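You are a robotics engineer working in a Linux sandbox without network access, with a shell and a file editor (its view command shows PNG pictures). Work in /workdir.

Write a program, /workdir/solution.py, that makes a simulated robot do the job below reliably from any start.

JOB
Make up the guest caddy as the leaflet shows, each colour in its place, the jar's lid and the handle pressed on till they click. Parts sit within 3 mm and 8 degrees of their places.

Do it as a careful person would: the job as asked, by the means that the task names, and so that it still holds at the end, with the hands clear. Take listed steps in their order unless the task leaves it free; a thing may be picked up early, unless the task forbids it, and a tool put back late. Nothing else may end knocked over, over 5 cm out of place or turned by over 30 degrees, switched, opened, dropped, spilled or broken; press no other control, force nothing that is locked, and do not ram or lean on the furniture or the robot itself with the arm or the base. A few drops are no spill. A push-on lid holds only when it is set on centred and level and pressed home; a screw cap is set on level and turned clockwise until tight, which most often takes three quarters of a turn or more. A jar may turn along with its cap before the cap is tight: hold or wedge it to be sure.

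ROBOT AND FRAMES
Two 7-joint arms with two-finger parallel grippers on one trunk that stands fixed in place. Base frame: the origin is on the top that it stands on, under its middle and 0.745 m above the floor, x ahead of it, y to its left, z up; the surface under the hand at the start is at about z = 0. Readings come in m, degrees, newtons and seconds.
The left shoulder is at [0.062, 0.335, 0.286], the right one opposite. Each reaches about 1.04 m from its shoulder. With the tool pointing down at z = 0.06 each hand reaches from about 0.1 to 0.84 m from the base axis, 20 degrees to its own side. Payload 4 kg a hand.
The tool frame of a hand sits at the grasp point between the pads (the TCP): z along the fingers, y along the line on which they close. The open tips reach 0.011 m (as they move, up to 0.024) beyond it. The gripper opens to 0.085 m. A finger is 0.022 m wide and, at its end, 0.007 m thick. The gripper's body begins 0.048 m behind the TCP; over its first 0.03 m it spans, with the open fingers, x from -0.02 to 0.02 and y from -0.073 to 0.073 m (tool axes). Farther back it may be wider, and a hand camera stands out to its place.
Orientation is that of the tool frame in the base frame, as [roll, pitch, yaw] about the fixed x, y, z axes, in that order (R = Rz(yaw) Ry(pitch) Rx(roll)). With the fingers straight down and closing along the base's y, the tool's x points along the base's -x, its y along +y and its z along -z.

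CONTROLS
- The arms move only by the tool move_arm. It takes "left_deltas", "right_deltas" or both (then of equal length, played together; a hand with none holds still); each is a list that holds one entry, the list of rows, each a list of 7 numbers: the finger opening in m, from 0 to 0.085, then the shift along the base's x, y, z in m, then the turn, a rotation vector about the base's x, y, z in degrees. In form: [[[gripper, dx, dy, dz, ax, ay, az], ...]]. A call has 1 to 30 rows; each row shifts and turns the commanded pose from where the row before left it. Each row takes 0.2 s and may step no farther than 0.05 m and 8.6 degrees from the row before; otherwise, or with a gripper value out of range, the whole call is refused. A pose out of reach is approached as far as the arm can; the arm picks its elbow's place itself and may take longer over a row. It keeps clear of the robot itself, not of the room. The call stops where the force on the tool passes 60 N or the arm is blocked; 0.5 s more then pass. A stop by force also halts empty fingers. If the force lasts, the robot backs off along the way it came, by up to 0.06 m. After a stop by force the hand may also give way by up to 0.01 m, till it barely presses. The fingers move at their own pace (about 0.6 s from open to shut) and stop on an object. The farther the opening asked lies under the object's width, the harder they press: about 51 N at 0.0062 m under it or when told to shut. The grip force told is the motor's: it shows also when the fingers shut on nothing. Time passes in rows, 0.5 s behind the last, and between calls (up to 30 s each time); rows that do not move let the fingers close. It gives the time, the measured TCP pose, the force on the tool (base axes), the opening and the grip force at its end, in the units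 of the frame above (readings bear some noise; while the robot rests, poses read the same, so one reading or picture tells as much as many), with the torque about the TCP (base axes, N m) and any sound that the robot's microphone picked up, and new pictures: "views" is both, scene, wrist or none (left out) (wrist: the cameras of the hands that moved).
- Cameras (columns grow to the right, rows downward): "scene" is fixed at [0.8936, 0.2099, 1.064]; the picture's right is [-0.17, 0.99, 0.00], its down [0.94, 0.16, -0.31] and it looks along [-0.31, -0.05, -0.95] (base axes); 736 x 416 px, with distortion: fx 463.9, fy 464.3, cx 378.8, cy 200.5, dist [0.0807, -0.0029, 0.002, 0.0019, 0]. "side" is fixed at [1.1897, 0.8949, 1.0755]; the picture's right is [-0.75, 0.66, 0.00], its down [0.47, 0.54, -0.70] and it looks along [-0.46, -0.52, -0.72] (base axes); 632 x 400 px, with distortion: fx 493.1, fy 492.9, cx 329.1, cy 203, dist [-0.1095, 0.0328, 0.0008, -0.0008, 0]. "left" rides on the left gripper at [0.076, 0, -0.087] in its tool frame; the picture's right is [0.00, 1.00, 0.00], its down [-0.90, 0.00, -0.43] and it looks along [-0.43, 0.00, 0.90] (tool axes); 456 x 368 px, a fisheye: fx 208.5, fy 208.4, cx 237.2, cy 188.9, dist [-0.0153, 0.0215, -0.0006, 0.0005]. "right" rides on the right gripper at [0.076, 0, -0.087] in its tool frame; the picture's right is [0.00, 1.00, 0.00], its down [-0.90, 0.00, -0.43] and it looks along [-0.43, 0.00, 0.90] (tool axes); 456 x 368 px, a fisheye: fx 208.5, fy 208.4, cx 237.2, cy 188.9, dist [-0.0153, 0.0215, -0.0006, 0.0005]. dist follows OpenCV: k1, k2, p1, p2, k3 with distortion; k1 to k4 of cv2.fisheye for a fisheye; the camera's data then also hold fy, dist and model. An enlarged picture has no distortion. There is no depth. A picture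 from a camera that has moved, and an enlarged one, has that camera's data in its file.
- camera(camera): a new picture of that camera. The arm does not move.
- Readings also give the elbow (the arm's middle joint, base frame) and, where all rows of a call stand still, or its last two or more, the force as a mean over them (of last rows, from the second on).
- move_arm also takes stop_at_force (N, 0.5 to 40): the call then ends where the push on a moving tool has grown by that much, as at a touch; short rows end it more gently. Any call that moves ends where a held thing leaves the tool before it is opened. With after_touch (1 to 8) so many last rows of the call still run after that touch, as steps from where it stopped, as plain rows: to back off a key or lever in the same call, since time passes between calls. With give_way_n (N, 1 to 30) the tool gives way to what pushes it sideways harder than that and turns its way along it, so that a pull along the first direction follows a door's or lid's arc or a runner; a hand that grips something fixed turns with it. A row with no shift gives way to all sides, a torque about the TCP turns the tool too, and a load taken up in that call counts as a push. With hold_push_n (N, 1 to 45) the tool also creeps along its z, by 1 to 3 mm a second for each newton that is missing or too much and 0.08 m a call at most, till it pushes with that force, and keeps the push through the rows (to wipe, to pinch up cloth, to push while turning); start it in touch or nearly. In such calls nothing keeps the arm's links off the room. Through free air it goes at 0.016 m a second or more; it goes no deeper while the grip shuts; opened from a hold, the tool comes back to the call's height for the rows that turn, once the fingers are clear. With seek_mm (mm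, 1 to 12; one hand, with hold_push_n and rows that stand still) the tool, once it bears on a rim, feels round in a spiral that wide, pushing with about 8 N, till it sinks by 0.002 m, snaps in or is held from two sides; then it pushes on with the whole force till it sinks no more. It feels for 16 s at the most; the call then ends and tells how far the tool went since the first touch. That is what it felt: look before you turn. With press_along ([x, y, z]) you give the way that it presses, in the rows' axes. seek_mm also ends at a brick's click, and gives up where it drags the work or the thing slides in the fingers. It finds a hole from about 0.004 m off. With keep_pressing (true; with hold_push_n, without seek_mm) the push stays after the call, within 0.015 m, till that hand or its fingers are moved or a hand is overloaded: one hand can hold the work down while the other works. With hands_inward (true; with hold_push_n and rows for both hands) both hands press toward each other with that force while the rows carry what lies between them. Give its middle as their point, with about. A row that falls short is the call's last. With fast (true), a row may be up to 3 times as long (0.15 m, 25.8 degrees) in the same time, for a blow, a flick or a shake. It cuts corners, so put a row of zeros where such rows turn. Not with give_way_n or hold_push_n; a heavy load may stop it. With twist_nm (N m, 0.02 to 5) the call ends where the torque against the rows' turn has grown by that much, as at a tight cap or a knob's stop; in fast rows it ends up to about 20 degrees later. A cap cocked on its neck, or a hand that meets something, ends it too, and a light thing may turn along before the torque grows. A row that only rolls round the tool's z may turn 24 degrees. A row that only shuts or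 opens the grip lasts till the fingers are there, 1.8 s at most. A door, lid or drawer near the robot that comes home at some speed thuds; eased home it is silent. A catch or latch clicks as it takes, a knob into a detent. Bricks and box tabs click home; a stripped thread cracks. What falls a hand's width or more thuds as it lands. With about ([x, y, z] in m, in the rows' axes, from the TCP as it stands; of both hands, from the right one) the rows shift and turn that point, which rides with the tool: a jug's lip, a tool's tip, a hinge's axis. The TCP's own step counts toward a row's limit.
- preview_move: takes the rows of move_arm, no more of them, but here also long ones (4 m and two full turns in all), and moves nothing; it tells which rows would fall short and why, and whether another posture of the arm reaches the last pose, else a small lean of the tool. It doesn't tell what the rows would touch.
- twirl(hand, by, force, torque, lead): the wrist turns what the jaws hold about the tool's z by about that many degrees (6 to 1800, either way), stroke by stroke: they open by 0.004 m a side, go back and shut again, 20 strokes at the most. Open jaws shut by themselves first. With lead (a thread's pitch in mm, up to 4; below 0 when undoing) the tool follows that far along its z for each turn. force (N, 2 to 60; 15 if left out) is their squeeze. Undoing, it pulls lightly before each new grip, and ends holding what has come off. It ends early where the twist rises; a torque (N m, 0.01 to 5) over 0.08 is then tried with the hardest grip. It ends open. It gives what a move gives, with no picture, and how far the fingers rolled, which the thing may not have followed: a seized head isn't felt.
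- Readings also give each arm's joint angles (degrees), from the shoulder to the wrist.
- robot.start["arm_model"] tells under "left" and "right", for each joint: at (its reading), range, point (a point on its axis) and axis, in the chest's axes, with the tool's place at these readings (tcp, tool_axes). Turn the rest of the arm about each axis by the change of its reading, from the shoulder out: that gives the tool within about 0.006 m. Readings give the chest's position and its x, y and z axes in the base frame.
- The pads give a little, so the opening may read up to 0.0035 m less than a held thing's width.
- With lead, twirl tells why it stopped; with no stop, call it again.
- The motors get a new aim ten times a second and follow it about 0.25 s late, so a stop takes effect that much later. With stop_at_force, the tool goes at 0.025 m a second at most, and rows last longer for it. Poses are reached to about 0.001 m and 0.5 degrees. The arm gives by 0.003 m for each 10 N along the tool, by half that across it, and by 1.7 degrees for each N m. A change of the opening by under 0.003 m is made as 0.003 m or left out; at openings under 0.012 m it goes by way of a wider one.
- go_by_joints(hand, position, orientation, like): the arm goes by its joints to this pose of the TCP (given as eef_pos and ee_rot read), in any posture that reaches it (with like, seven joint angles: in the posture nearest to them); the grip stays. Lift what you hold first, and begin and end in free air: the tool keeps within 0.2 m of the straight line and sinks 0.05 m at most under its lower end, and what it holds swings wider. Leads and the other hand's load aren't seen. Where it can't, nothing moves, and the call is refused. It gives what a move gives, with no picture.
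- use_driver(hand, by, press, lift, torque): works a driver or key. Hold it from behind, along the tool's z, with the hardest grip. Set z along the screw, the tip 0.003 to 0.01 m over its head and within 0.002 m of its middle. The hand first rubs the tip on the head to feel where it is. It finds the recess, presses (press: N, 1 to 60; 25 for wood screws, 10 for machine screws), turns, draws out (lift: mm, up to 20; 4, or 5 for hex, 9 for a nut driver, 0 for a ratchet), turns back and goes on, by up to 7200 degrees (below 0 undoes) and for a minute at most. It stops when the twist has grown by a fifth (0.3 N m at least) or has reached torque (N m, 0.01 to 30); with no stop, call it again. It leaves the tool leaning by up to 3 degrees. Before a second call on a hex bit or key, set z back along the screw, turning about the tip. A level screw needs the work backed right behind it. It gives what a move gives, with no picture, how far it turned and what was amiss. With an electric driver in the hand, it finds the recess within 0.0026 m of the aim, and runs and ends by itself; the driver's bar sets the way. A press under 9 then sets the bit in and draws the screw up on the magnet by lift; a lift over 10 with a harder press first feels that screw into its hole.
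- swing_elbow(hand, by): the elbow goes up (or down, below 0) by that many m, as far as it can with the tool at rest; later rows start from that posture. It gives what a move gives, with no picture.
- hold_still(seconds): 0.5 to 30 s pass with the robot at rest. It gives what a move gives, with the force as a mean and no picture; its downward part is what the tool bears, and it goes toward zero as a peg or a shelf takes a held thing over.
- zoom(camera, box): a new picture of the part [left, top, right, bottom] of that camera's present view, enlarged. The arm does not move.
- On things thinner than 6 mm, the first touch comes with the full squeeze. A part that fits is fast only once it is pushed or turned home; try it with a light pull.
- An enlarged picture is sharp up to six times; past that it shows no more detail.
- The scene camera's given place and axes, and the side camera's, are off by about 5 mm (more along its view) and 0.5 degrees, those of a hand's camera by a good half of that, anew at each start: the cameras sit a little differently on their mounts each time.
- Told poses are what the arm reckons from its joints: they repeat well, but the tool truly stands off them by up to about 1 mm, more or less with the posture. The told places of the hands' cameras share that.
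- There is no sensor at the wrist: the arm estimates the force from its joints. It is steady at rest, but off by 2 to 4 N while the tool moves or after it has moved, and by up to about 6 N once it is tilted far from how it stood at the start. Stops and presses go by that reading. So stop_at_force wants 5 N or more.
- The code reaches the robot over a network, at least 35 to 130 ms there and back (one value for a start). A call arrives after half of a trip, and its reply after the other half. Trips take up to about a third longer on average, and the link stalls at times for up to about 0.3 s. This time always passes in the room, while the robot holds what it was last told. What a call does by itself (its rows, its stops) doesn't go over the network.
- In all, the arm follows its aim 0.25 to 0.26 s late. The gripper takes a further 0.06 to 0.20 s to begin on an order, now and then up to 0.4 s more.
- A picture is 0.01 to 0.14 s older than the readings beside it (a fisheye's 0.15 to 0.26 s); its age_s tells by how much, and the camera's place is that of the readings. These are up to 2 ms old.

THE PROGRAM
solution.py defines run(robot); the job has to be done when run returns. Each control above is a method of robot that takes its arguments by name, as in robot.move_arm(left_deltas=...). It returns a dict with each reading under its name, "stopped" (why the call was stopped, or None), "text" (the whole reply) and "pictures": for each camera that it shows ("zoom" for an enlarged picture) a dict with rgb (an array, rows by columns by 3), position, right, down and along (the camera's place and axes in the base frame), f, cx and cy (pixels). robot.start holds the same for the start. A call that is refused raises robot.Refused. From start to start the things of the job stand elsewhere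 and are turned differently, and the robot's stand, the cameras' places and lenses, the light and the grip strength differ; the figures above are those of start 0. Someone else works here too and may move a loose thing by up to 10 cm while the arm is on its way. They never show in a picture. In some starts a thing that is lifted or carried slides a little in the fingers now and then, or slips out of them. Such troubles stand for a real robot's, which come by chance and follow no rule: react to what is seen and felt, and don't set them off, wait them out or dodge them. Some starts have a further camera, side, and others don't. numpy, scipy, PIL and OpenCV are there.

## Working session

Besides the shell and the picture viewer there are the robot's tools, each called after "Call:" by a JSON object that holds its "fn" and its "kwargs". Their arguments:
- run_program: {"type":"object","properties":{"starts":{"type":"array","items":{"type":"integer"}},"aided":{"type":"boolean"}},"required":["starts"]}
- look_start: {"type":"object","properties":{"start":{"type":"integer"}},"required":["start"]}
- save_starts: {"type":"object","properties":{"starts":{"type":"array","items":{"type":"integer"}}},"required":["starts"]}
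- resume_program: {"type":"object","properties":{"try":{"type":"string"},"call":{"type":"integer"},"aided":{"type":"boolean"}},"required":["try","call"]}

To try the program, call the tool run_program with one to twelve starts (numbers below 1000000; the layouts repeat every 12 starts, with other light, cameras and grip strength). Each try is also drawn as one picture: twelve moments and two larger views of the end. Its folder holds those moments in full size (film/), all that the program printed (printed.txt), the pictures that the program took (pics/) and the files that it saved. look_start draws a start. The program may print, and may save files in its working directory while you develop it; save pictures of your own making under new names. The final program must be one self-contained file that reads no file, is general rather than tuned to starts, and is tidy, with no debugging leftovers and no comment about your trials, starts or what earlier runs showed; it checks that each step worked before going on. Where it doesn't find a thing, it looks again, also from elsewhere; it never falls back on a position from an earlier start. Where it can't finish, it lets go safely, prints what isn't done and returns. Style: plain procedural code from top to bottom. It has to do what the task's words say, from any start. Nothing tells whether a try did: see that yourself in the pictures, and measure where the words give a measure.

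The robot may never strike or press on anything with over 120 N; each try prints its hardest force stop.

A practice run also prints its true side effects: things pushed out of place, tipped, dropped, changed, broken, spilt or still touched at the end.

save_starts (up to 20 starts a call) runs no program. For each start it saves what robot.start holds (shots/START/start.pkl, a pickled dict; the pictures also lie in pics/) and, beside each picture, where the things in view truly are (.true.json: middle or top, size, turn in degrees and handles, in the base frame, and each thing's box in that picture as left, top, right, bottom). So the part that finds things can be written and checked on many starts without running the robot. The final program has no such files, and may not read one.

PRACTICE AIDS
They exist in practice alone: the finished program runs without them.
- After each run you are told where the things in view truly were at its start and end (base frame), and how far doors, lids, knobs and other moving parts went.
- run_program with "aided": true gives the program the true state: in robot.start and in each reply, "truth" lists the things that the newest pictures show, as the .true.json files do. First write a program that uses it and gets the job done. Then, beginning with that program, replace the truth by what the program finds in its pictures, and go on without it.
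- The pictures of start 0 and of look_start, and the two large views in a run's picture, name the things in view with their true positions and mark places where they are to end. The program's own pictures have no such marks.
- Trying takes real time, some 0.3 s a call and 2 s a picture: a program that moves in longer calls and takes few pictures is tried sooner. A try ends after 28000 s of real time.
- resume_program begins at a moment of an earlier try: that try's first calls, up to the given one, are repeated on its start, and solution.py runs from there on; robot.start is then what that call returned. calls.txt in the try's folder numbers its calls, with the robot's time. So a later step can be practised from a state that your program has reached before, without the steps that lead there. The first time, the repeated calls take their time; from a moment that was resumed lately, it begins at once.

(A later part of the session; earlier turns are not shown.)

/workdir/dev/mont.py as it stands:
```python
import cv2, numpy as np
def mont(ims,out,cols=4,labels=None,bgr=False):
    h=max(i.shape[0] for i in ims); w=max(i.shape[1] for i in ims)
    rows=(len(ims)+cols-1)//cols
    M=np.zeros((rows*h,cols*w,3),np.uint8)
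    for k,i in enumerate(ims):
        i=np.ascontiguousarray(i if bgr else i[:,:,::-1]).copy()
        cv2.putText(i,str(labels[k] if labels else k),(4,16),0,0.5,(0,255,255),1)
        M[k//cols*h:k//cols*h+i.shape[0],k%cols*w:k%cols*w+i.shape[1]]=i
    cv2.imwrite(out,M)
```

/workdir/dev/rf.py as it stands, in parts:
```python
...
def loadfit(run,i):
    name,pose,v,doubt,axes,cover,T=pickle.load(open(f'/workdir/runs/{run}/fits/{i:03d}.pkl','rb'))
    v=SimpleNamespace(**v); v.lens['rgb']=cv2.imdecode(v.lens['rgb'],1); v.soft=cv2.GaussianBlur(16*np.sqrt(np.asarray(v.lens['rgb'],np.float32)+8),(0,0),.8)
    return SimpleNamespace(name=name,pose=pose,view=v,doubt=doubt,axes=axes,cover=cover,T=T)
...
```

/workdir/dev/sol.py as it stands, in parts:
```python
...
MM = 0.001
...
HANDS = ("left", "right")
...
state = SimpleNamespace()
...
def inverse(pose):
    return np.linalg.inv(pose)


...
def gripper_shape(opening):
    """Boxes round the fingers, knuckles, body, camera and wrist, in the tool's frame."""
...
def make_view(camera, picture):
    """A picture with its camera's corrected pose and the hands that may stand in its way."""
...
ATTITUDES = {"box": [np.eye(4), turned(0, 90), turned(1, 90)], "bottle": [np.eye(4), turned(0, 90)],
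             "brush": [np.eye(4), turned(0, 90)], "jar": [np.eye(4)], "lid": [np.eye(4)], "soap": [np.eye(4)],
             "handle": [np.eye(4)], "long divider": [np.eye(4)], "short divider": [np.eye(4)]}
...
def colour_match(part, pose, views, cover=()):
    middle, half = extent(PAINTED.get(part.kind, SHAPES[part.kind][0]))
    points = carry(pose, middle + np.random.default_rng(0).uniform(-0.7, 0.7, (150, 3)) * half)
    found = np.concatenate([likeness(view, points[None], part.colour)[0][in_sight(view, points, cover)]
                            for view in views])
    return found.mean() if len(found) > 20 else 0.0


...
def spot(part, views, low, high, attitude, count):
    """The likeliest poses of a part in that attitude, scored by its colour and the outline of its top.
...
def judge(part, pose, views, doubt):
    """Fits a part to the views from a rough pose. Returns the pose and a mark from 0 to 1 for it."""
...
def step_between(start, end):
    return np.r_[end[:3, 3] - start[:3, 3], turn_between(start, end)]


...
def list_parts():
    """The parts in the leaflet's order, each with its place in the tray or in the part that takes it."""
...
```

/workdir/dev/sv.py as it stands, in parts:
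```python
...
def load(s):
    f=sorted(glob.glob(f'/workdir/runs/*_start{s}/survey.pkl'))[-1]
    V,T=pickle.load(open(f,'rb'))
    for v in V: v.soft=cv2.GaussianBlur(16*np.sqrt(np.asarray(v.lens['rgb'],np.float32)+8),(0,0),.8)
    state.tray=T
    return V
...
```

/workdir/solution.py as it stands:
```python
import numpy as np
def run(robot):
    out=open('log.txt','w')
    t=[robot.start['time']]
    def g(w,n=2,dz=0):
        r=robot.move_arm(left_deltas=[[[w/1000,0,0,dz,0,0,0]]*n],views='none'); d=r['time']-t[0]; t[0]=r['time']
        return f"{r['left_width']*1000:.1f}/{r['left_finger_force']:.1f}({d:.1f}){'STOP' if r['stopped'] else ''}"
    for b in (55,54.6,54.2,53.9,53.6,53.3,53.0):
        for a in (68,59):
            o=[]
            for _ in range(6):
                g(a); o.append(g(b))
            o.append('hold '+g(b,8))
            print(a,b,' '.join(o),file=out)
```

```bash
cd /workdir; cat dev/w_log.py dev/mk.sh dev/build.py dev/sm.py dev/ed.py dev/rf.py dev/fits.py dev/t_plan.py dev/sv.py
```

```text
import sys, os, pickle, time, traceback
sys.path.insert(0, '/workdir/dev')
import dbg
cv2.setNumThreads(1)
np.set_printoptions(precision=2, suppress=True, linewidth=200)
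_S = SimpleNamespace(calls=0, pics=0, f=None, t0=time.time(), part='')
def note(*a):
    if _S.f is None: _S.f = open('log.txt', 'w')
    print(f'[{_S.calls}]', *[round(float(x), 4) if isinstance(x, (float, np.floating)) else x for x in a], file=_S.f, flush=True)
_KNOWN = ('time', 'left', 'right', 'chest')
class _Proxy:
    def __init__(s, r): s.r = r; s.start = r.start; s.Refused = r.Refused
    def __getattr__(s, n):
        def call(**k):
            o = getattr(s.r, n)(**k); _S.calls += 1
            if n not in ('zoom', 'camera', 'preview_move'):
                extra = [l for l in o['text'].split('\n') if not l.startswith(_KNOWN)]
                extra = [l.split('; the commanded')[0].replace('the force on the tool changed by as much as was asked', 'touch') for l in extra]
                if extra: note('  !', n, extra)
                for h in HANDS:
                    if hasattr(state, 'tray'):
                        e = np.array(o[h + '_elbow']); p = np.eye(4); p[:3, :3] = Rotation.from_euler('xyz', o[h + '_ee_rot'], degrees=True).as_matrix(); p[:3, 3] = o[h + '_eef_pos']
                        t = np.linspace(0, 1, 15)[:, None]; pts = np.vstack([SHOULDER[h] + t * (e - SHOULDER[h]), e + t * (wrist_of(p) - e)])
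                        d = cKDTree(leaflet_points()[:3600]).query(pts)[0].min()
                        if d < .075: note('  arm near leaflet', h, d, o[h + '_joint angles'])
            return o
        return call
_fit = fit
def fit(shape, pose, views, doubt, axes=None, cover=()):
    T, s = _fit(shape, pose, views, doubt, axes, cover)
    if len(views) == 1 and sys._getframe(2).f_code.co_name != 'search':
        name = [k for k, v in SHAPES.items() if v is shape] or ['?']
        who = sys._getframe(1).f_code.co_name
        who = sys._getframe(3).f_code.co_name if who == 'judge' else who
        os.makedirs('fits', exist_ok=True); _S.pics += 1
        me = SimpleNamespace(outline=outline, carry=carry, inverse=inverse, in_sight=in_sight, project=project)
        cv2.imwrite(f'fits/{_S.pics:03d}.jpg', dbg.draw(me, views[0], [(shape, T)], 1, cover)[:, :, ::-1])
        v = views[0]; pickle.dump((name[0], pose, {**vars(v), 'soft': None, 'lens': {**v.lens, 'rgb': cv2.imencode('.png', np.asarray(v.lens['rgb']))[1]}}, doubt, axes, cover, T), open(f'fits/{_S.pics:03d}.pkl', 'wb'))
        d = step_between(np.eye(4), inverse(axes) @ T @ inverse(pose) @ axes) if axes is not None else step_between(inverse(state.tray) @ pose, inverse(state.tray) @ T)
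        note('   fit', _S.pics, who, name[0], round(s, 2), d / (MM, MM, MM, 1, 1, 1))
    return T, s
_step = do_step
def do_step(part):
    if not RESUME or state.parts.index(part) >= int(RESUME.split('state_')[1][:2]): pickle.dump({k: v for k, v in vars(state).items() if k not in ('robot', 'now')}, open(f'state_{state.parts.index(part):02d}_call{_S.calls}.pkl', 'wb'))
    if RESUME and state.parts.index(part) < int(RESUME.split('state_')[1][:2]): return
    if state.parts.index(part) >= STOP: raise Stuck('stop')
    note('STEP', part.name, 't', state.now['time'], 'real', round(time.time() - _S.t0))
    _step(part)
_in = in_place
def in_place(part):
    r = _in(part)
    if part.pose is not None:
        d = step_between(part.place, inverse(part.host.pose if part.host else state.tray) @ part.pose) / (MM, MM, MM, 1, 1, 1)
        if np.abs(d[:3]).max() < 25: note('PLACE', part.name, r, d)
    return r
STOP = 99
RESUME = None
_run = run
def run(robot):
    global survey
    if RESUME:
        saved = pickle.load(open(RESUME, 'rb'))
        first = pickle.load(open(os.path.dirname(RESUME) + '/first.pkl', 'rb'))
        now = dict(robot.start); p = _Proxy(robot); p.start = first; _S.calls = int(RESUME.split('call')[1][:-4]); pickle.dump(first, open('first.pkl', 'wb'))
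        def survey():
            fresh = state.parts
            vars(state).update(saved); state.now = first | now
            for a, b in zip(state.parts, fresh):
                a.place = b.place
                for k, v in vars(b).items(): vars(a).setdefault(k, v)
    else:
        p = _Proxy(robot); pickle.dump(dict(robot.start), open('first.pkl', 'wb'))
    try: _run(p)
    except Exception:
        note(traceback.format_exc()); raise
    finally: note('END real', round(time.time() - _S.t0))
#!/bin/bash
# mk.sh [python statements appended]
cd /workdir; python3 dev/build.py log; for a in "$@"; do echo "$a" >> solution.py; done; python3 -m pyflakes solution.py 2>/dev/null | grep -v redefinition | head; python3 -c "import ast;ast.parse(open('solution.py').read())"
import glob,sys
def source(): return ''.join(open(f).read() for f in sorted(glob.glob('/workdir/src/*.py'))).rstrip('\n')+'\n'
if __name__=='__main__':
    s=source()
    open('/workdir/dev/sol.py','w').write(s)
    for w in sys.argv[1:]: s+='\n\n'+open(f'/workdir/dev/w_{w}.py').read()
    open('/workdir/solution.py','w').write(s)
import sys,re,glob,numpy as np
def nums(l): return np.array([float(x) for x in re.findall(r'-?\d+\.?\d*(?:e-?\d+)?',l[l.rfind('['):])])
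for pat in sys.argv[1:]:
  for d in sorted(glob.glob('/workdir/runs/'+pat+'*'),key=lambda s:(s.split('_start')[0],int(s.split('start')[-1]))):
    try: L=open(d+'/log.txt').read().split('\n')
    except Exception: continue
    out=[];step='';places=[];press=None;last=0;npl=0
    for l in L:
        l=re.sub(r'\s+',' ',l); t=l.split(' ',1)[-1]; show=False
        if t.startswith('STEP'): step=t[5:].split(' t ')[0]; npl=0
        elif t.startswith('plan'): npl+=1; show=npl>2 or (npl==2 and lastdirect); lastdirect='True' in t
        elif t.startswith('fit'):
            w=t.split(); s=float(t[:t.find('[')].split()[-1]); v=nums(t)
            if w[2] in('true_hand_camera','see_tray'): show=s<.65
            elif w[2]=='take': show=s<.72 or np.abs(v[:3]).max()>4.5 or np.abs(v[3:5]).max()>2
            else: show=s<.7 or np.abs(v[:3]).max()>2 or np.abs(v[3:]).max()>2
        elif t.startswith('PLACE'):
            v=nums(t); show='False' in t or np.abs(v[:2]).max()>2; places.append(v[:3])
        elif t.startswith('put'): show=not(-2.2<float(t.split('short ')[-1].split()[0])<2.6)
        elif t.startswith('press'): last=nums(t[:t.find(']')+1])[2]
        elif t.startswith('!'):
            show='touch' not in t and 'snap' not in t
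            if 'snap' in t: out.append(f'   snap {step} after {last} N')
        elif t.startswith('found'): show='False' in t
        elif t.startswith(('grip','before')): pass
        elif t.strip(): show=True
        if show: out.append(f'   <{step}> '+l[:190])
    P=np.array(places) if places else np.zeros((1,3))
    print(d.split('/')[-1],'placed',len(places),'mean',P.mean(0).round(1),'max',np.abs(P).max(0).round(1),open(d+'/printed.txt').read().strip()[:200]); print('\n'.join(out[:int(__import__('os').environ.get('N',30))]))
def sub(f,a,b,n=1):
    f='/workdir/'+f; s=open(f).read(); assert a in s,(f,a); open(f,'w').write(s.replace(a,b) if n==0 else s.replace(a,b,n))
from sol import *
import sol,pickle,glob,sys,dbg
np.set_printoptions(precision=2,suppress=True,linewidth=200)
def loadfit(run,i):
    name,pose,v,doubt,axes,cover,T=pickle.load(open(f'/workdir/runs/{run}/fits/{i:03d}.pkl','rb'))
    v=SimpleNamespace(**v); v.lens['rgb']=cv2.imdecode(v.lens['rgb'],1); v.soft=cv2.GaussianBlur(16*np.sqrt(np.asarray(v.lens['rgb'],np.float32)+8),(0,0),.8)
    return SimpleNamespace(name=name,pose=pose,view=v,doubt=doubt,axes=axes,cover=cover,T=T)
def scaled(shape,k):
    return [(p[0],*[x*k if not isinstance(x,int) else x for x in p[1:]]) for p in shape]
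def rel(F,T):
    A=F.axes if F.axes is not None else frame(*F.pose[:3,3])
    return step_between(inverse(A)@F.pose,inverse(A)@T)/(MM,MM,MM,1,1,1)
import sys,cv2,glob
from mont import mont
d=sorted(glob.glob('/workdir/runs/'+sys.argv[1]))[-1]; ids=[]
for a in sys.argv[2:]:
    ids+=list(range(int(a.split('-')[0]),int(a.split('-')[-1])+1))
ims=[cv2.imread(f'{d}/fits/{i:03d}.jpg') for i in ids]; ids=[i for i,m in zip(ids,ims) if m is not None]
ims=[m if m.shape[1]<=456 else cv2.resize(m,None,fx=456/m.shape[1],fy=456/m.shape[1],interpolation=cv2.INTER_AREA) for m in ims if m is not None]
mont(ims,'/workdir/dev/a.png',min(4,len(ims)),ids,bgr=True)
from sv import *
import sys
cv2.setNumThreads(1)
for s in map(int,sys.argv[1:]):
    V=setup(s); views=[v for v in V if v.camera=='scene'][1:4]; state.parts=list_parts(); state.stands=[]; state.working=None; t0=time.time()
    try: poses=pickle.load(open(f'poses{s}.pkl','rb'))
    except Exception:
        for p in state.parts[-1:]+state.parts[:-1]: p.pose=search(p,views,*TABLE)
        for kind in ("short divider", "bottle block"):
            first, second = [part for part in state.parts if part.kind == kind]
            if second.pose is not None and (inverse(state.tray) @ (first.pose - second.pose))[1, 3] > 0: first.pose, second.pose = second.pose, first.pose
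        poses=[p.pose for p in state.parts]; pickle.dump(poses,open(f'poses{s}.pkl','wb'))
        TT=truth(s)
        for p in state.parts:
            d=[np.linalg.norm((p.pose-T)[:3,3])*1e3 for a,b,T in TT if (a,b)==(p.kind,p.colour)] if p.pose is not None else [999]
            if d and min(d)>5: print('  off',p.name,min(d))
    for p,q in zip(state.parts,poses): p.pose=q
    state.stands=[(STANDS['tray'],state.tray)]+[(STANDS[p.kind],p.pose) for p in state.parts if p.kind in STANDS and p.pose is not None]
    print('start',s,round(time.time()-t0),end=': '); t0=time.time()
    for p in state.parts:
        if p.pose is None: print('MISSING',p.name); continue
        a=direct_plan(p,p.pose)
        if not a:
            f=ferry_plan(p)
            if not f: c=clearing_plan(p); print('CLEAR',c and c.part.name,end=' '); c and setattr(c.part,'pose',c.goal); f=None; a=direct_plan(p,p.pose); f=None if a else ferry_plan(p)
            if f: print(f'[{f.hand[0]} lean{np.degrees(np.arccos(-f.grasp[2,2])):.0f} {f.merit:.1f} {np.round((inverse(state.tray)@f.goal)[:2,3]*1e3)}]',end=''); a=direct_plan(p,f.goal)
        print(p.name[:3]+p.name[-2:],f'{a.hand[0]}{a.width*1e3:.0f}:{a.merit:.0f}' if a else 'NONE',end=' ')
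        if a: state.working=a.hand
        p.pose=goal_of(p); p.done=True
    print(round(time.time()-t0),flush=True)
from sol import *
import sol,pickle,glob,time
from dbg import *
from truth import things
def load(s):
    f=sorted(glob.glob(f'/workdir/runs/*_start{s}/survey.pkl'))[-1]
    V,T=pickle.load(open(f,'rb'))
    for v in V: v.soft=cv2.GaussianBlur(16*np.sqrt(np.asarray(v.lens['rgb'],np.float32)+8),(0,0),.8)
    state.tray=T
    return V
SS=[0,1,2,3,4,5,6,7,8,9,11]
NAME={'long divider':('long divider','pine'),'short divider':('short divider','pine'),'bottle block':('bottle block','brown'),'toothbrush block':('brush block','slate'),'soap dish':('dish','white'),'lavender soap':('soap','lavender'),'travel shampoo bottle':('bottle','green'),'travel conditioner bottle':('bottle','yellow'),'travel body wash bottle':('bottle','blue'),'travel lotion bottle':('bottle','pink'),'travel toothbrush':('brush','teal'),'bath cap carton':('carton','orange'),'nail kit carton':('carton','white')}
def truth(s):
    out=[]
    for t in things(s):
        k,c=NAME[t['name']]; P=frame(*t['centre'][:2],t['foot_top_z'][0],t['yaw']-90)
        if k=='brush' and carry(inverse(state.tray),P[:3,3])[1]>.37: c='red'
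        out.append((k,c,P))
    return out
def setup(s):
    V=load(s); state.parts=[]; state.mat_tints={}
    for v in V: note_mat_colour(v)
    return V
KINDS=[('handle','bamboo'),('long divider','pine'),('short divider','pine'),('short divider','pine'),('bottle block','brown'),('bottle block','brown'),('brush block','slate'),('dish','white'),('soap','lavender'),('bottle','green'),('bottle','yellow'),('bottle','blue'),('bottle','pink'),('brush','teal'),('brush','red'),('carton','orange'),('carton','white'),('jar','speckled'),('lid','bamboo')]
```

View /workdir/start0/pics/000_side.png

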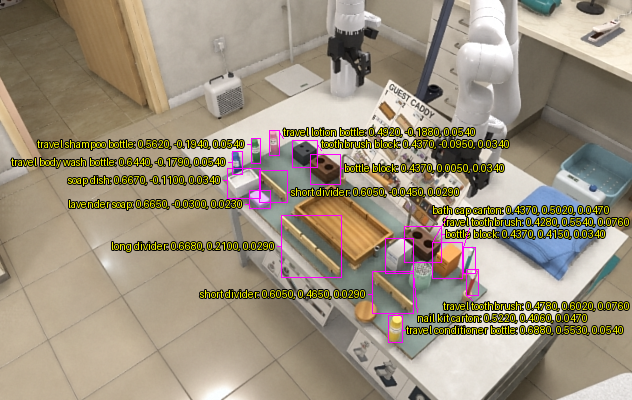

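```bash
cd /workdir; ls runs/015_start2 | head -50; cat runs/015_start2/printed.txt; grep -v "fit " runs/015_start2/log.txt | tail -75 | cut -c1-200
```

```text
calls.txt
film
film.png
first.pkl
fits
log.txt
pics
printed.txt
solution.py
state_00_call38.pkl
state_01_call63.pkl
state_02_call99.pkl
state_03_call135.pkl
state_04_call161.pkl
state_05_call184.pkl
state_06_call208.pkl
state_07_call234.pkl
state_08_call260.pkl
state_09_call303.pkl
state_10_call326.pkl
state_11_call351.pkl
state_12_call378.pkl
state_13_call405.pkl
state_14_call427.pkl
state_15_call458.pkl
state_16_call509.pkl
state_17_call554.pkl
state_18_call581.pkl
[390] grip 9.9 23.5
[401] put red toothbrush short -0.1805 off [ 0.35 -1.   -0.18  0.04 -0.14  0.06] [-0.2, 1.0, 6.0]
[405] PLACE red toothbrush True [ 1.12 -0.89 -0.01 -0.13 -0.28  0.14]
[405] STEP jar t 731.0 real 968
[405] plan jar True left 0.056 0.069 13.3836
[412] grip 54.4 21.6
[423] put jar short 0.0521 off [-0.24  0.15  0.05  0.06 -0.27  0.09] [0.4, 1.2, 3.1]
[427] PLACE jar True [ 0.19 -0.14 -0.15  0.04 -0.23  0.09]
[427] STEP soap t 768.1 real 1016
[427] plan soap True right 0.04 0.053 14.9147
[432] plan soap True right 0.04 0.053 15.4152
[443] grip 40.1 18.4
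[454] put soap short 0.1109 off [ 0.04  0.25  0.11  0.15 -0.09 -0.24] [1.6, 1.1, 1.3]
[458] PLACE soap True [-0.04  0.26  0.11  0.17  0.04 -0.19]
[458] STEP jar's lid t 818.3 real 1070
[458] plan jar's lid True left 0.055 0.068 14.1614
[471]   arm near leaflet left 0.07 [5.1, 73.6, -44.6, 40.2, 43.8, 77.3, -32.8]
[472]   arm near leaflet left 0.0723 [4.8, 73.1, -44.5, 41.4, 43.9, 76.3, -33.4]
[472] grip 54.7 33.0
[483]   ! move_arm ['stopped in row 8 (left hand): touch']
[483] put jar's lid short 1.9848 off [-0.14  0.16  1.98 -0.24 -0.22  0.18] [-0.7, -0.8, 1.3]
[487] before [-0.12 -0.66  2.31 -0.24 -0.21  0.18]
[491]   ! move_arm ['stopped in row 5 (left hand): touch']
[491] press [0.1 0.6 1.4] [ 0.88  0.05  1.13 -0.   -0.    0.1 ] 0
[492] press [ 1.1 -0.2  3.7] [ 0.38  0.45  1.13 -0.1  -0.1   0.2 ] 0
[493] press [2.  0.5 6.5] [-0.02  0.45  0.93 -0.1  -0.3   0.2 ] 0
[494] press [1.7 1.1 9.8] [-0.12  0.25  0.73 -0.1  -0.4   0.2 ] 0
[495]   ! move_arm ['heard: snap']
[495] press [ 2.6 -0.2 12.2] [ 0.18  0.25 -0.27 -0.1  -0.4   0.3 ] 1
[496] press [ 1.8 -0.6 15.5] [ 0.08  0.35 -0.27 -0.2  -0.4   0.2 ] 1
[497] press [ 1.1  1.2 19.4] [ 0.08  0.05 -0.37 -0.1  -0.5   0.3 ] 1
[498] press [ 1.9  0.3 22.1] [-0.12  0.05 -0.37 -0.3  -0.6   0.3 ] 1
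[499] press [ 1.2  1.  25.7] [-0.02 -0.05 -0.37 -0.3  -0.6   0.3 ] 1
[500] press [ 1.6  0.2 29. ] [-0.22 -0.05 -0.47 -0.5  -0.7   0.2 ] 1
[501] press [ 0.4  0.  34.1] [-0.12 -0.05 -0.47 -0.6  -0.7   0.2 ] 1
[502] press [ 1.1  0.2 37.2] [-0.22 -0.05 -0.57 -0.6  -0.8   0.2 ] 1
[503] press [ 0.6 -0.3 40.5] [-0.22 -0.05 -0.57 -0.7  -0.9   0.19] 1
[504] press [ 1.  -0.2 43.6] [-0.32 -0.05 -0.57 -0.8  -1.    0.19] 1
[505] press [ 0.3 -0.7 46.9] [-0.22 -0.05 -0.67 -0.9  -1.    0.19] 1
[509] PLACE jar's lid True [-2.85 -0.34  1.15  0.11 -0.53  0.18]
[509] STEP orange carton t 894.0 real 1201
[509] plan orange carton False left 0.04 0.053 12.7856
[519] grip 39.4 6.9
[528] plan orange carton True left 0.055 0.068 15.7062
[539] grip 54.7 4.0
[550] put orange carton short -0.7214 off [ 0.32  0.01 -0.72 -0.14  0.1  -0.09] [-0.3, -0.6, 1.0]
[554] PLACE orange carton True [ 0.19 -0.26 -0.86  0.16  0.02 -0.14]
[554] STEP white carton t 971.2 real 1296
[554] plan white carton True left 0.055 0.068 15.7316
[566]   ! move_arm ['stopped in row 2 (left hand): the held thing left the tool']
[566] grip 52.0 25.2
[577] put white carton short -0.2858 off [ 0.13  0.02 -0.29  0.06  0.14  0.13] [-2.0, 0.4, 2.3]
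[581] PLACE white carton True [-0.17 -0.42 -0.25 -0.15 -0.15  0.09]
[581] STEP handle t 1016.8 real 1351
[581] plan handle True left 0.018 0.031 14.2077
[590] grip 17.7 33.9
[601] put handle short 1.6345 off [ 0.59  1.29  1.63 -0.57 -0.25  0.01] [0.8, 2.2, 3.8]
[605] before [ 1.25 -0.08  1.6  -0.49 -0.22  0.02]
[611]   ! move_arm ['stopped in row 5 (left hand): touch']
[611] press [-0.4 -1.7  2.4] [ 0.37  0.07 -0.61  0.14  0.14  0.09] 0
[612] press [ 0.8 -1.6  5.7] [-0.33  0.27 -0.61  0.    0.    0.19] 0
[613] press [ 0.7 -0.5  8.6] [-0.33  0.07 -0.71  0.07 -0.07  0.19] 0
[614] press [-0.1 -0.4 11.8] [-0.13 -0.13 -1.01 -0.07 -0.21  0.09] 0
[615]   ! move_arm ['heard: snap']
[615] press [ 0.6  1.  14.2] [-0.23  0.57 -2.11  0.   -0.28  0.19] 1
[616] press [ 0.   0.8 17.4] [-0.23  0.57 -2.21 -0.07 -0.35  0.19] 1
[617] press [ 0.7  1.4 22.6] [-0.23  0.57 -2.21 -0.14 -0.57  0.19] 1
[618] press [ 0.   2.2 26.3] [-0.23  0.57 -2.21 -0.14 -0.57  0.19] 1
[619] press [-0.6  3.  30.1] [-0.23  0.57 -2.31 -0.21 -0.64  0.19] 1
[620] press [ 0.2  3.  33.3] [-0.33  0.57 -2.31 -0.28 -0.71  0.19] 1
[621] press [-0.5  3.7 36.9] [-0.33  0.57 -2.31 -0.35 -0.78  0.19] 1
[622] press [ 0.1  2.7 39.7] [-0.43  0.57 -2.31 -0.49 -0.92  0.19] 1
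[623] press [-1.1  3.8 45.1] [-0.33  0.57 -2.31 -0.56 -0.99  0.19] 1
[627] PLACE handle True [ 0.87  1.04  1.09 -0.14 -0.58  0.02]
[628] END real 1474
```

```bash
cd /workdir; grep -n -B8 -A10 "left the tool" runs/015_start1/log.txt | cut -c1-170 | head -40; echo; grep -n -B4 -A6 "left the tool" runs/015_start4/log.txt | cut -c1-170 | head -30; head -3 runs/015_start1/calls.txt | cut -c1-300
```

```text
129-[240]    fit 60 measure_host bottle block 0.91 [ 0.   -0.98  0.96  0.01  0.02  0.11]
130-[246] put green bottle short -0.8393 off [ 0.1   0.22 -0.84  0.03 -0.12  0.18] [-0.1, -0.1, 2.2]
131-[250]    fit 61 let_go bottle 0.87 [ 0.36  0.03 -0.18 -0.16  0.08  0.  ]
132-[250] PLACE green bottle True [ 0.61  0.29 -1.02 -0.13 -0.04  0.18]
133-[250] STEP yellow bottle t 490.7 real 630
134-[250] plan yellow bottle True left 0.027 0.04 15.1757
135-[255]    fit 62 take bottle 0.95 [ 1.03 -2.78  0.18 -0.09  0.15  0.  ]
136-[263] grip 26.8 17.2
137:[265]   ! move_arm ['stopped in row 12 (left hand): the held thing left the tool']
138-[269] find_again yellow bottle [-99.9  295.97  13.49  89.67   9.08   9.08]
139-[270] END real 735

46-[37] STEP long divider t 77.3 real 175
47-[37] plan long divider True left 0.006 0.019 14.905
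48-[41]    fit 27 take long divider 1.0 [-2.05 -0.66 -0.29  0.07  0.79  0.  ]
49-[49] grip 6.0 32.5
50:[50]   ! move_arm ['stopped in row 6 (left hand): the held thing left the tool']
51-[53] find_again long divider [125.22  -0.74   0.05  -0.    -0.     0.38]
52-[53] plan long divider True left 0.006 0.019 15.3915
53-[56]    fit 28 take long divider 0.95 [-0.66 -0.04  0.38 -0.07  0.51  0.07]
54-[62] grip 6.0 32.3
55-[66]    fit 29 measure_in_hand long divider 0.98 [-0.57  0.79 -0.38 -0.09  0.03  0.37]
56-[67]    fit 30 measure_host tray 0.91 [ 0.18 -0.13  0.68 -0.01 -0.01  0.01]
1 1.6 s move_arm
2 4.6 s move_arm
3 4.7 s camera
```

```bash
cd /workdir; for s in 2 4 6 9; do echo S$s; grep -E "fit .* brush [0-9]" runs/015_start$s/log.txt | cut -c1-120; done
```

```text
S2
[354]    fit 78 take brush 0.94 [ 1.02 -0.77  0.27 -0.13 -0.02  4.92]
[357]    fit 79 take brush 0.88 [ 0.31  0.14  0.43 -0.12 -0.06 -0.72]
[367]    fit 80 measure_in_hand brush 0.94 [-0.32 -0.27 -0.43 -0.26  0.43 -0.06]
[378]    fit 82 let_go brush 0.92 [-0.02 -0.27  0.16  0.04 -0.18 -0.02]
[381]    fit 83 take brush 0.89 [-0.15 -0.15  0.15 -0.09  0.01  4.76]
[384]    fit 84 take brush 0.94 [-0.07 -0.15 -0.01 -0.15 -0.05  0.11]
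[394]    fit 85 measure_in_hand brush 0.82 [-0.16  0.29 -0.24  0.08  0.67  0.05]
[405]    fit 87 let_go brush 0.93 [-0.01 -0.73  0.17 -0.25 -0.21  0.08]
S4
S6
[353]    fit 77 take brush 0.79 [-0.15 -2.28  0.16  0.05  0.01 -1.49]
[365]    fit 78 measure_in_hand brush 0.89 [-0.07 -0.9   0.42  0.08 -0.15 -0.01]
[376]    fit 80 let_go brush 0.77 [-0.01 -0.12  0.01  0.03  0.01  0.05]
[379]    fit 81 take brush 0.91 [ 1.73 -1.93 -0.22  0.1   0.12  2.13]
[389]    fit 82 measure_in_hand brush 0.97 [-0.25 -0.95  0.45 -0.19 -0.3  -0.06]
[400]    fit 84 let_go brush 0.9 [ 0.13 -0.03 -0.09  0.06  0.21  0.02]
S9
[358]    fit 78 take brush 0.91 [-0.57 -2.25  0.15 -0.16  0.01  0.03]
[366]    fit 79 measure_in_hand brush 0.92 [ 0.3  -0.02  0.11  0.03  0.42 -0.07]
[377]    fit 81 let_go brush 0.93 [-0.    0.18  0.07 -0.13 -0.04  0.04]
[380]    fit 82 take brush 0.9 [-0.67 -2.3   0.06  0.16  0.05  1.76]
[387]    fit 83 measure_in_hand brush 0.97 [-0.08 -0.26 -0.63  0.08  0.45 -0.06]
[398]    fit 85 let_go brush 0.92 [-0.02  0.08  0.15  0.12 -0.19  0.04]
```

```bash
cd /workdir/dev; python3 - <<'E'
import cv2
from rf import *
from mont import mont
ims=[];lab=[]
for run,i in [('015_start2',78),('015_start2',83),('015_start6',77),('015_start6',81),('015_start9',78),('015_start9',82),('015_start6',78),('015_start6',80)]:
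    F=loadfit(run,i); ims.append(cv2.resize(np.asarray(F.view.lens['rgb']),(342,342),interpolation=cv2.INTER_AREA)); lab.append(run[4:]+' '+str(i))
mont(ims,'a.png',4,lab)
E
```

```text
(no output)
```

View /workdir/dev/a.png

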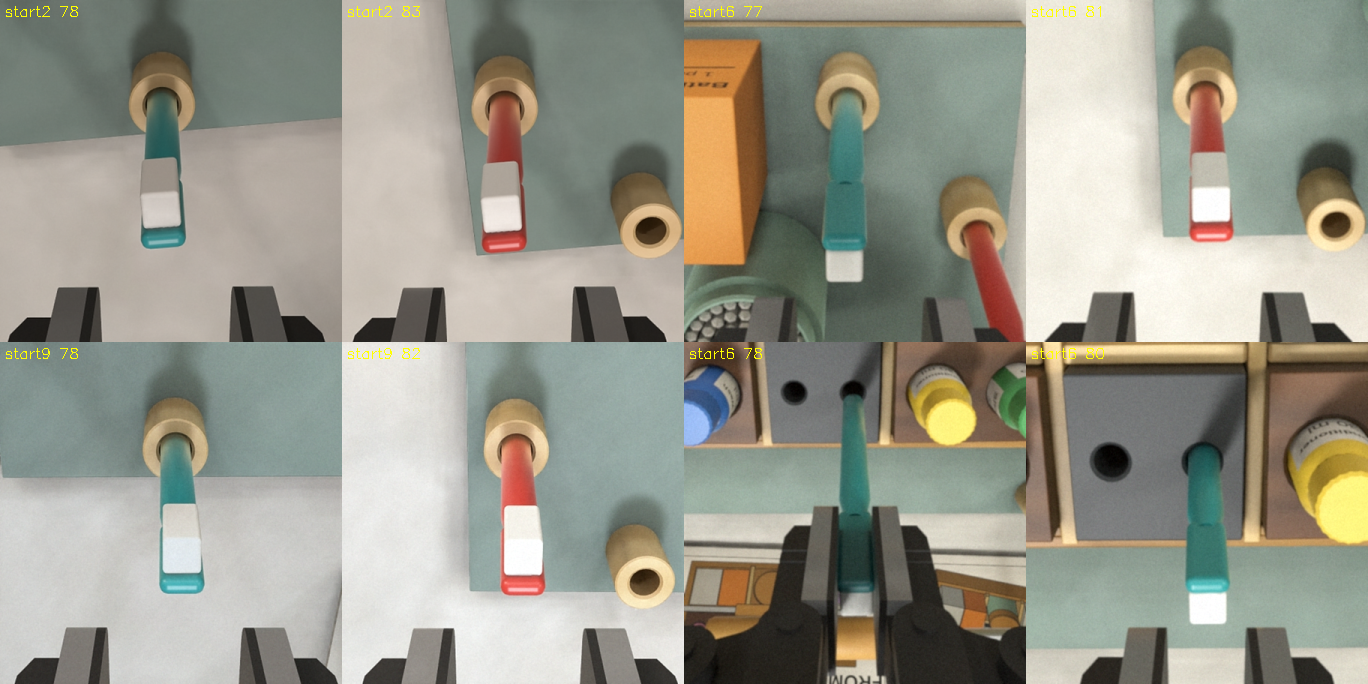

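```bash
cd /workdir/dev; python3 build.py; cat dbg.py mont.py; ls ../runs/015_start1/pics | tail -5; cat ../runs/015_start1/pics/307_zoom.json | head -c 900; ls ../runs/015_start1/state*
```

```text
import sys; sys.path.insert(0,'/workdir/dev')
import numpy as np, cv2, pickle
from mont import mont
np.set_printoptions(precision=4,suppress=True,linewidth=170)
def draw(S,view,items,k=2,cover=(),col=(255,0,0)):
    im=cv2.resize(np.asarray(view.lens['rgb']),None,fx=k,fy=k,interpolation=cv2.INTER_CUBIC)
    for shape,T in items:
        P,D=S.outline(shape,S.carry(S.inverse(T),view.pose[:3,3]),0.0012);P=S.carry(T,P)
        P=P[S.in_sight(view,P,[(shape,T),*cover])]
        for u,v in S.project(view.lens,view.pose,P):
            x,y=int(round((u+.5)*k-.5)),int(round((v+.5)*k-.5))
            im[max(y,0):y+1+(k>1),max(x,0):x+1+(k>1)]=col
    return im
import cv2, numpy as np
def mont(ims,out,cols=4,labels=None,bgr=False):
    h=max(i.shape[0] for i in ims); w=max(i.shape[1] for i in ims)
    rows=(len(ims)+cols-1)//cols
    M=np.zeros((rows*h,cols*w,3),np.uint8)
    for k,i in enumerate(ims):
        i=np.ascontiguousarray(i if bgr else i[:,:,::-1]).copy()
        cv2.putText(i,str(labels[k] if labels else k),(4,16),0,0.5,(0,255,255),1)
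        M[k//cols*h:k//cols*h+i.shape[0],k%cols*w:k%cols*w+i.shape[1]]=i
    cv2.imwrite(out,M)
287_zoom.png
292_zoom.json
292_zoom.png
307_zoom.json
307_zoom.png
{"position": [0.4945, 0.462, 0.3113], "right": [0.7722, -0.6353, -0.0028], "down": [-0.5727, -0.6981, 0.4297], "along": [-0.275, -0.3302, -0.903], "f": 198.7, "cx": 234.6, "cy": 348.8, "age_s": 0.177}../runs/015_start1/state_00_call37.pkl
../runs/015_start1/state_01_call60.pkl
../runs/015_start1/state_02_call86.pkl
../runs/015_start1/state_03_call107.pkl
../runs/015_start1/state_04_call131.pkl
../runs/015_start1/state_05_call154.pkl
../runs/015_start1/state_06_call175.pkl
../runs/015_start1/state_07_call227.pkl
../runs/015_start1/state_08_call250.pkl
```

View /workdir/runs/015_start1/pics/307_zoom.png

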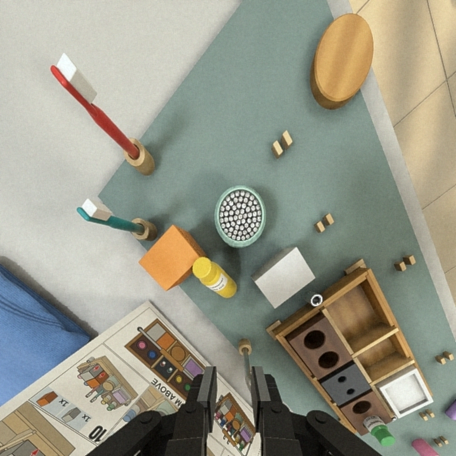

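```bash
cd /workdir/dev; cat > ld.py <<'E'
from sol import *
import sol,pickle,glob,sys,json,dbg,time
np.set_printoptions(precision=2,suppress=True,linewidth=200)
sol.note=lambda *a:print(*a)
def load_state(run,k):
    f=glob.glob(f'/workdir/runs/{run}/state_{k:02d}_*.pkl')[0]
    vars(state).update(pickle.load(open(f,'rb'))); state.now=pickle.load(open(f'/workdir/runs/{run}/first.pkl','rb'))
    for a,b in zip(state.parts,list_parts()):
        for k,v in vars(b).items(): vars(a).setdefault(k,v)
    return {p.name:p for p in state.parts}
def load_view(run,name,camera,width=0.085):
    pic=json.load(open(f'/workdir/runs/{run}/pics/{name}.json')); pic['rgb']=cv2.imread(f'/workdir/runs/{run}/pics/{name}.png')[:,:,::-1].copy()
    v=make_view(camera,pic)
    v.hands=[(gripper_shape(width),v.told@inverse(state.seat[camera]),camera)] if camera in HANDS else []
    return v
def tp(P): return step_between(np.eye(4),inverse(state.tray)@P)/(MM,MM,MM,1,1,1)
E
python3 - <<'E'
from ld import *
P=load_state('015_start1',8); p=P['yellow bottle']; print('was',tp(p.pose))
v=load_view('015_start1','307_zoom','left',0.0235)
print('tool',tp(v.hands[0][1]))
mid=np.array([-.06,.2])
for att in ATTITUDES['bottle']:
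    for r,s in spot(p,[v],mid-.13,mid+.13,att,3):
        q,m=judge(p,r,[v],(6,6,3,0,0,6)); print(tp(r),round(s,2),tp(q),round(m,2),round(colour_match(p,q,[v]),2))
q,m=judge(p,p.pose,[v],(6,6,3,0,0,6)); print('true',tp(q),m,colour_match(p,q,[v]))
E
sed -n 262,268p ../runs/015_start1/calls.txt
```

```text
was [-107.76  387.71   -0.54    0.01    0.03    0.02]
tool [ -99.38  192.21  211.97 -162.69  -76.8     0.11]
[-84.  264.   -0.3  -0.    0.   -0. ] 0.63 [-85.23 264.65  -0.39  -0.    -0.     0.  ] 0.64 0.73
[-78.  232.   -0.3  -0.    0.   -0. ] 0.37 [-77.12 232.63  -0.36  -0.    -0.    -0.  ] 0.73 0.33
[-202.   206.   -12.3   -0.     0.    -0. ] 0.24 [-206.54  204.02  -11.51    0.     -0.     -0.  ] 0.6 0.21
[-98.73 293.08  13.5   89.64   9.42   9.42] 0.48 [-99.72 295.84  13.5   89.66   9.14   9.14] 0.74 0.5
[-262.    200.      1.5    69.28   69.28   69.28] 0.3 [-264.69  197.37    1.97   69.42   69.06   69.06] 0.39 0.15
[ -73.27  178.92   13.5    12.71 -120.95 -120.95] 0.27 [ -73.35  177.41   13.55   13.62 -120.45 -120.45] 0.56 0.25
true [-107.41  389.28   -0.35    0.01    0.03    0.02] 0.0004824324804009663 0.0009878732790979787
262 520.0 s move_arm
263 521.4 s move_arm
264 523.2 s move_arm
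265 526.1 s move_arm
266 527.1 s move_arm
267 528.8 s move_arm
268 529.8 s move_arm
```

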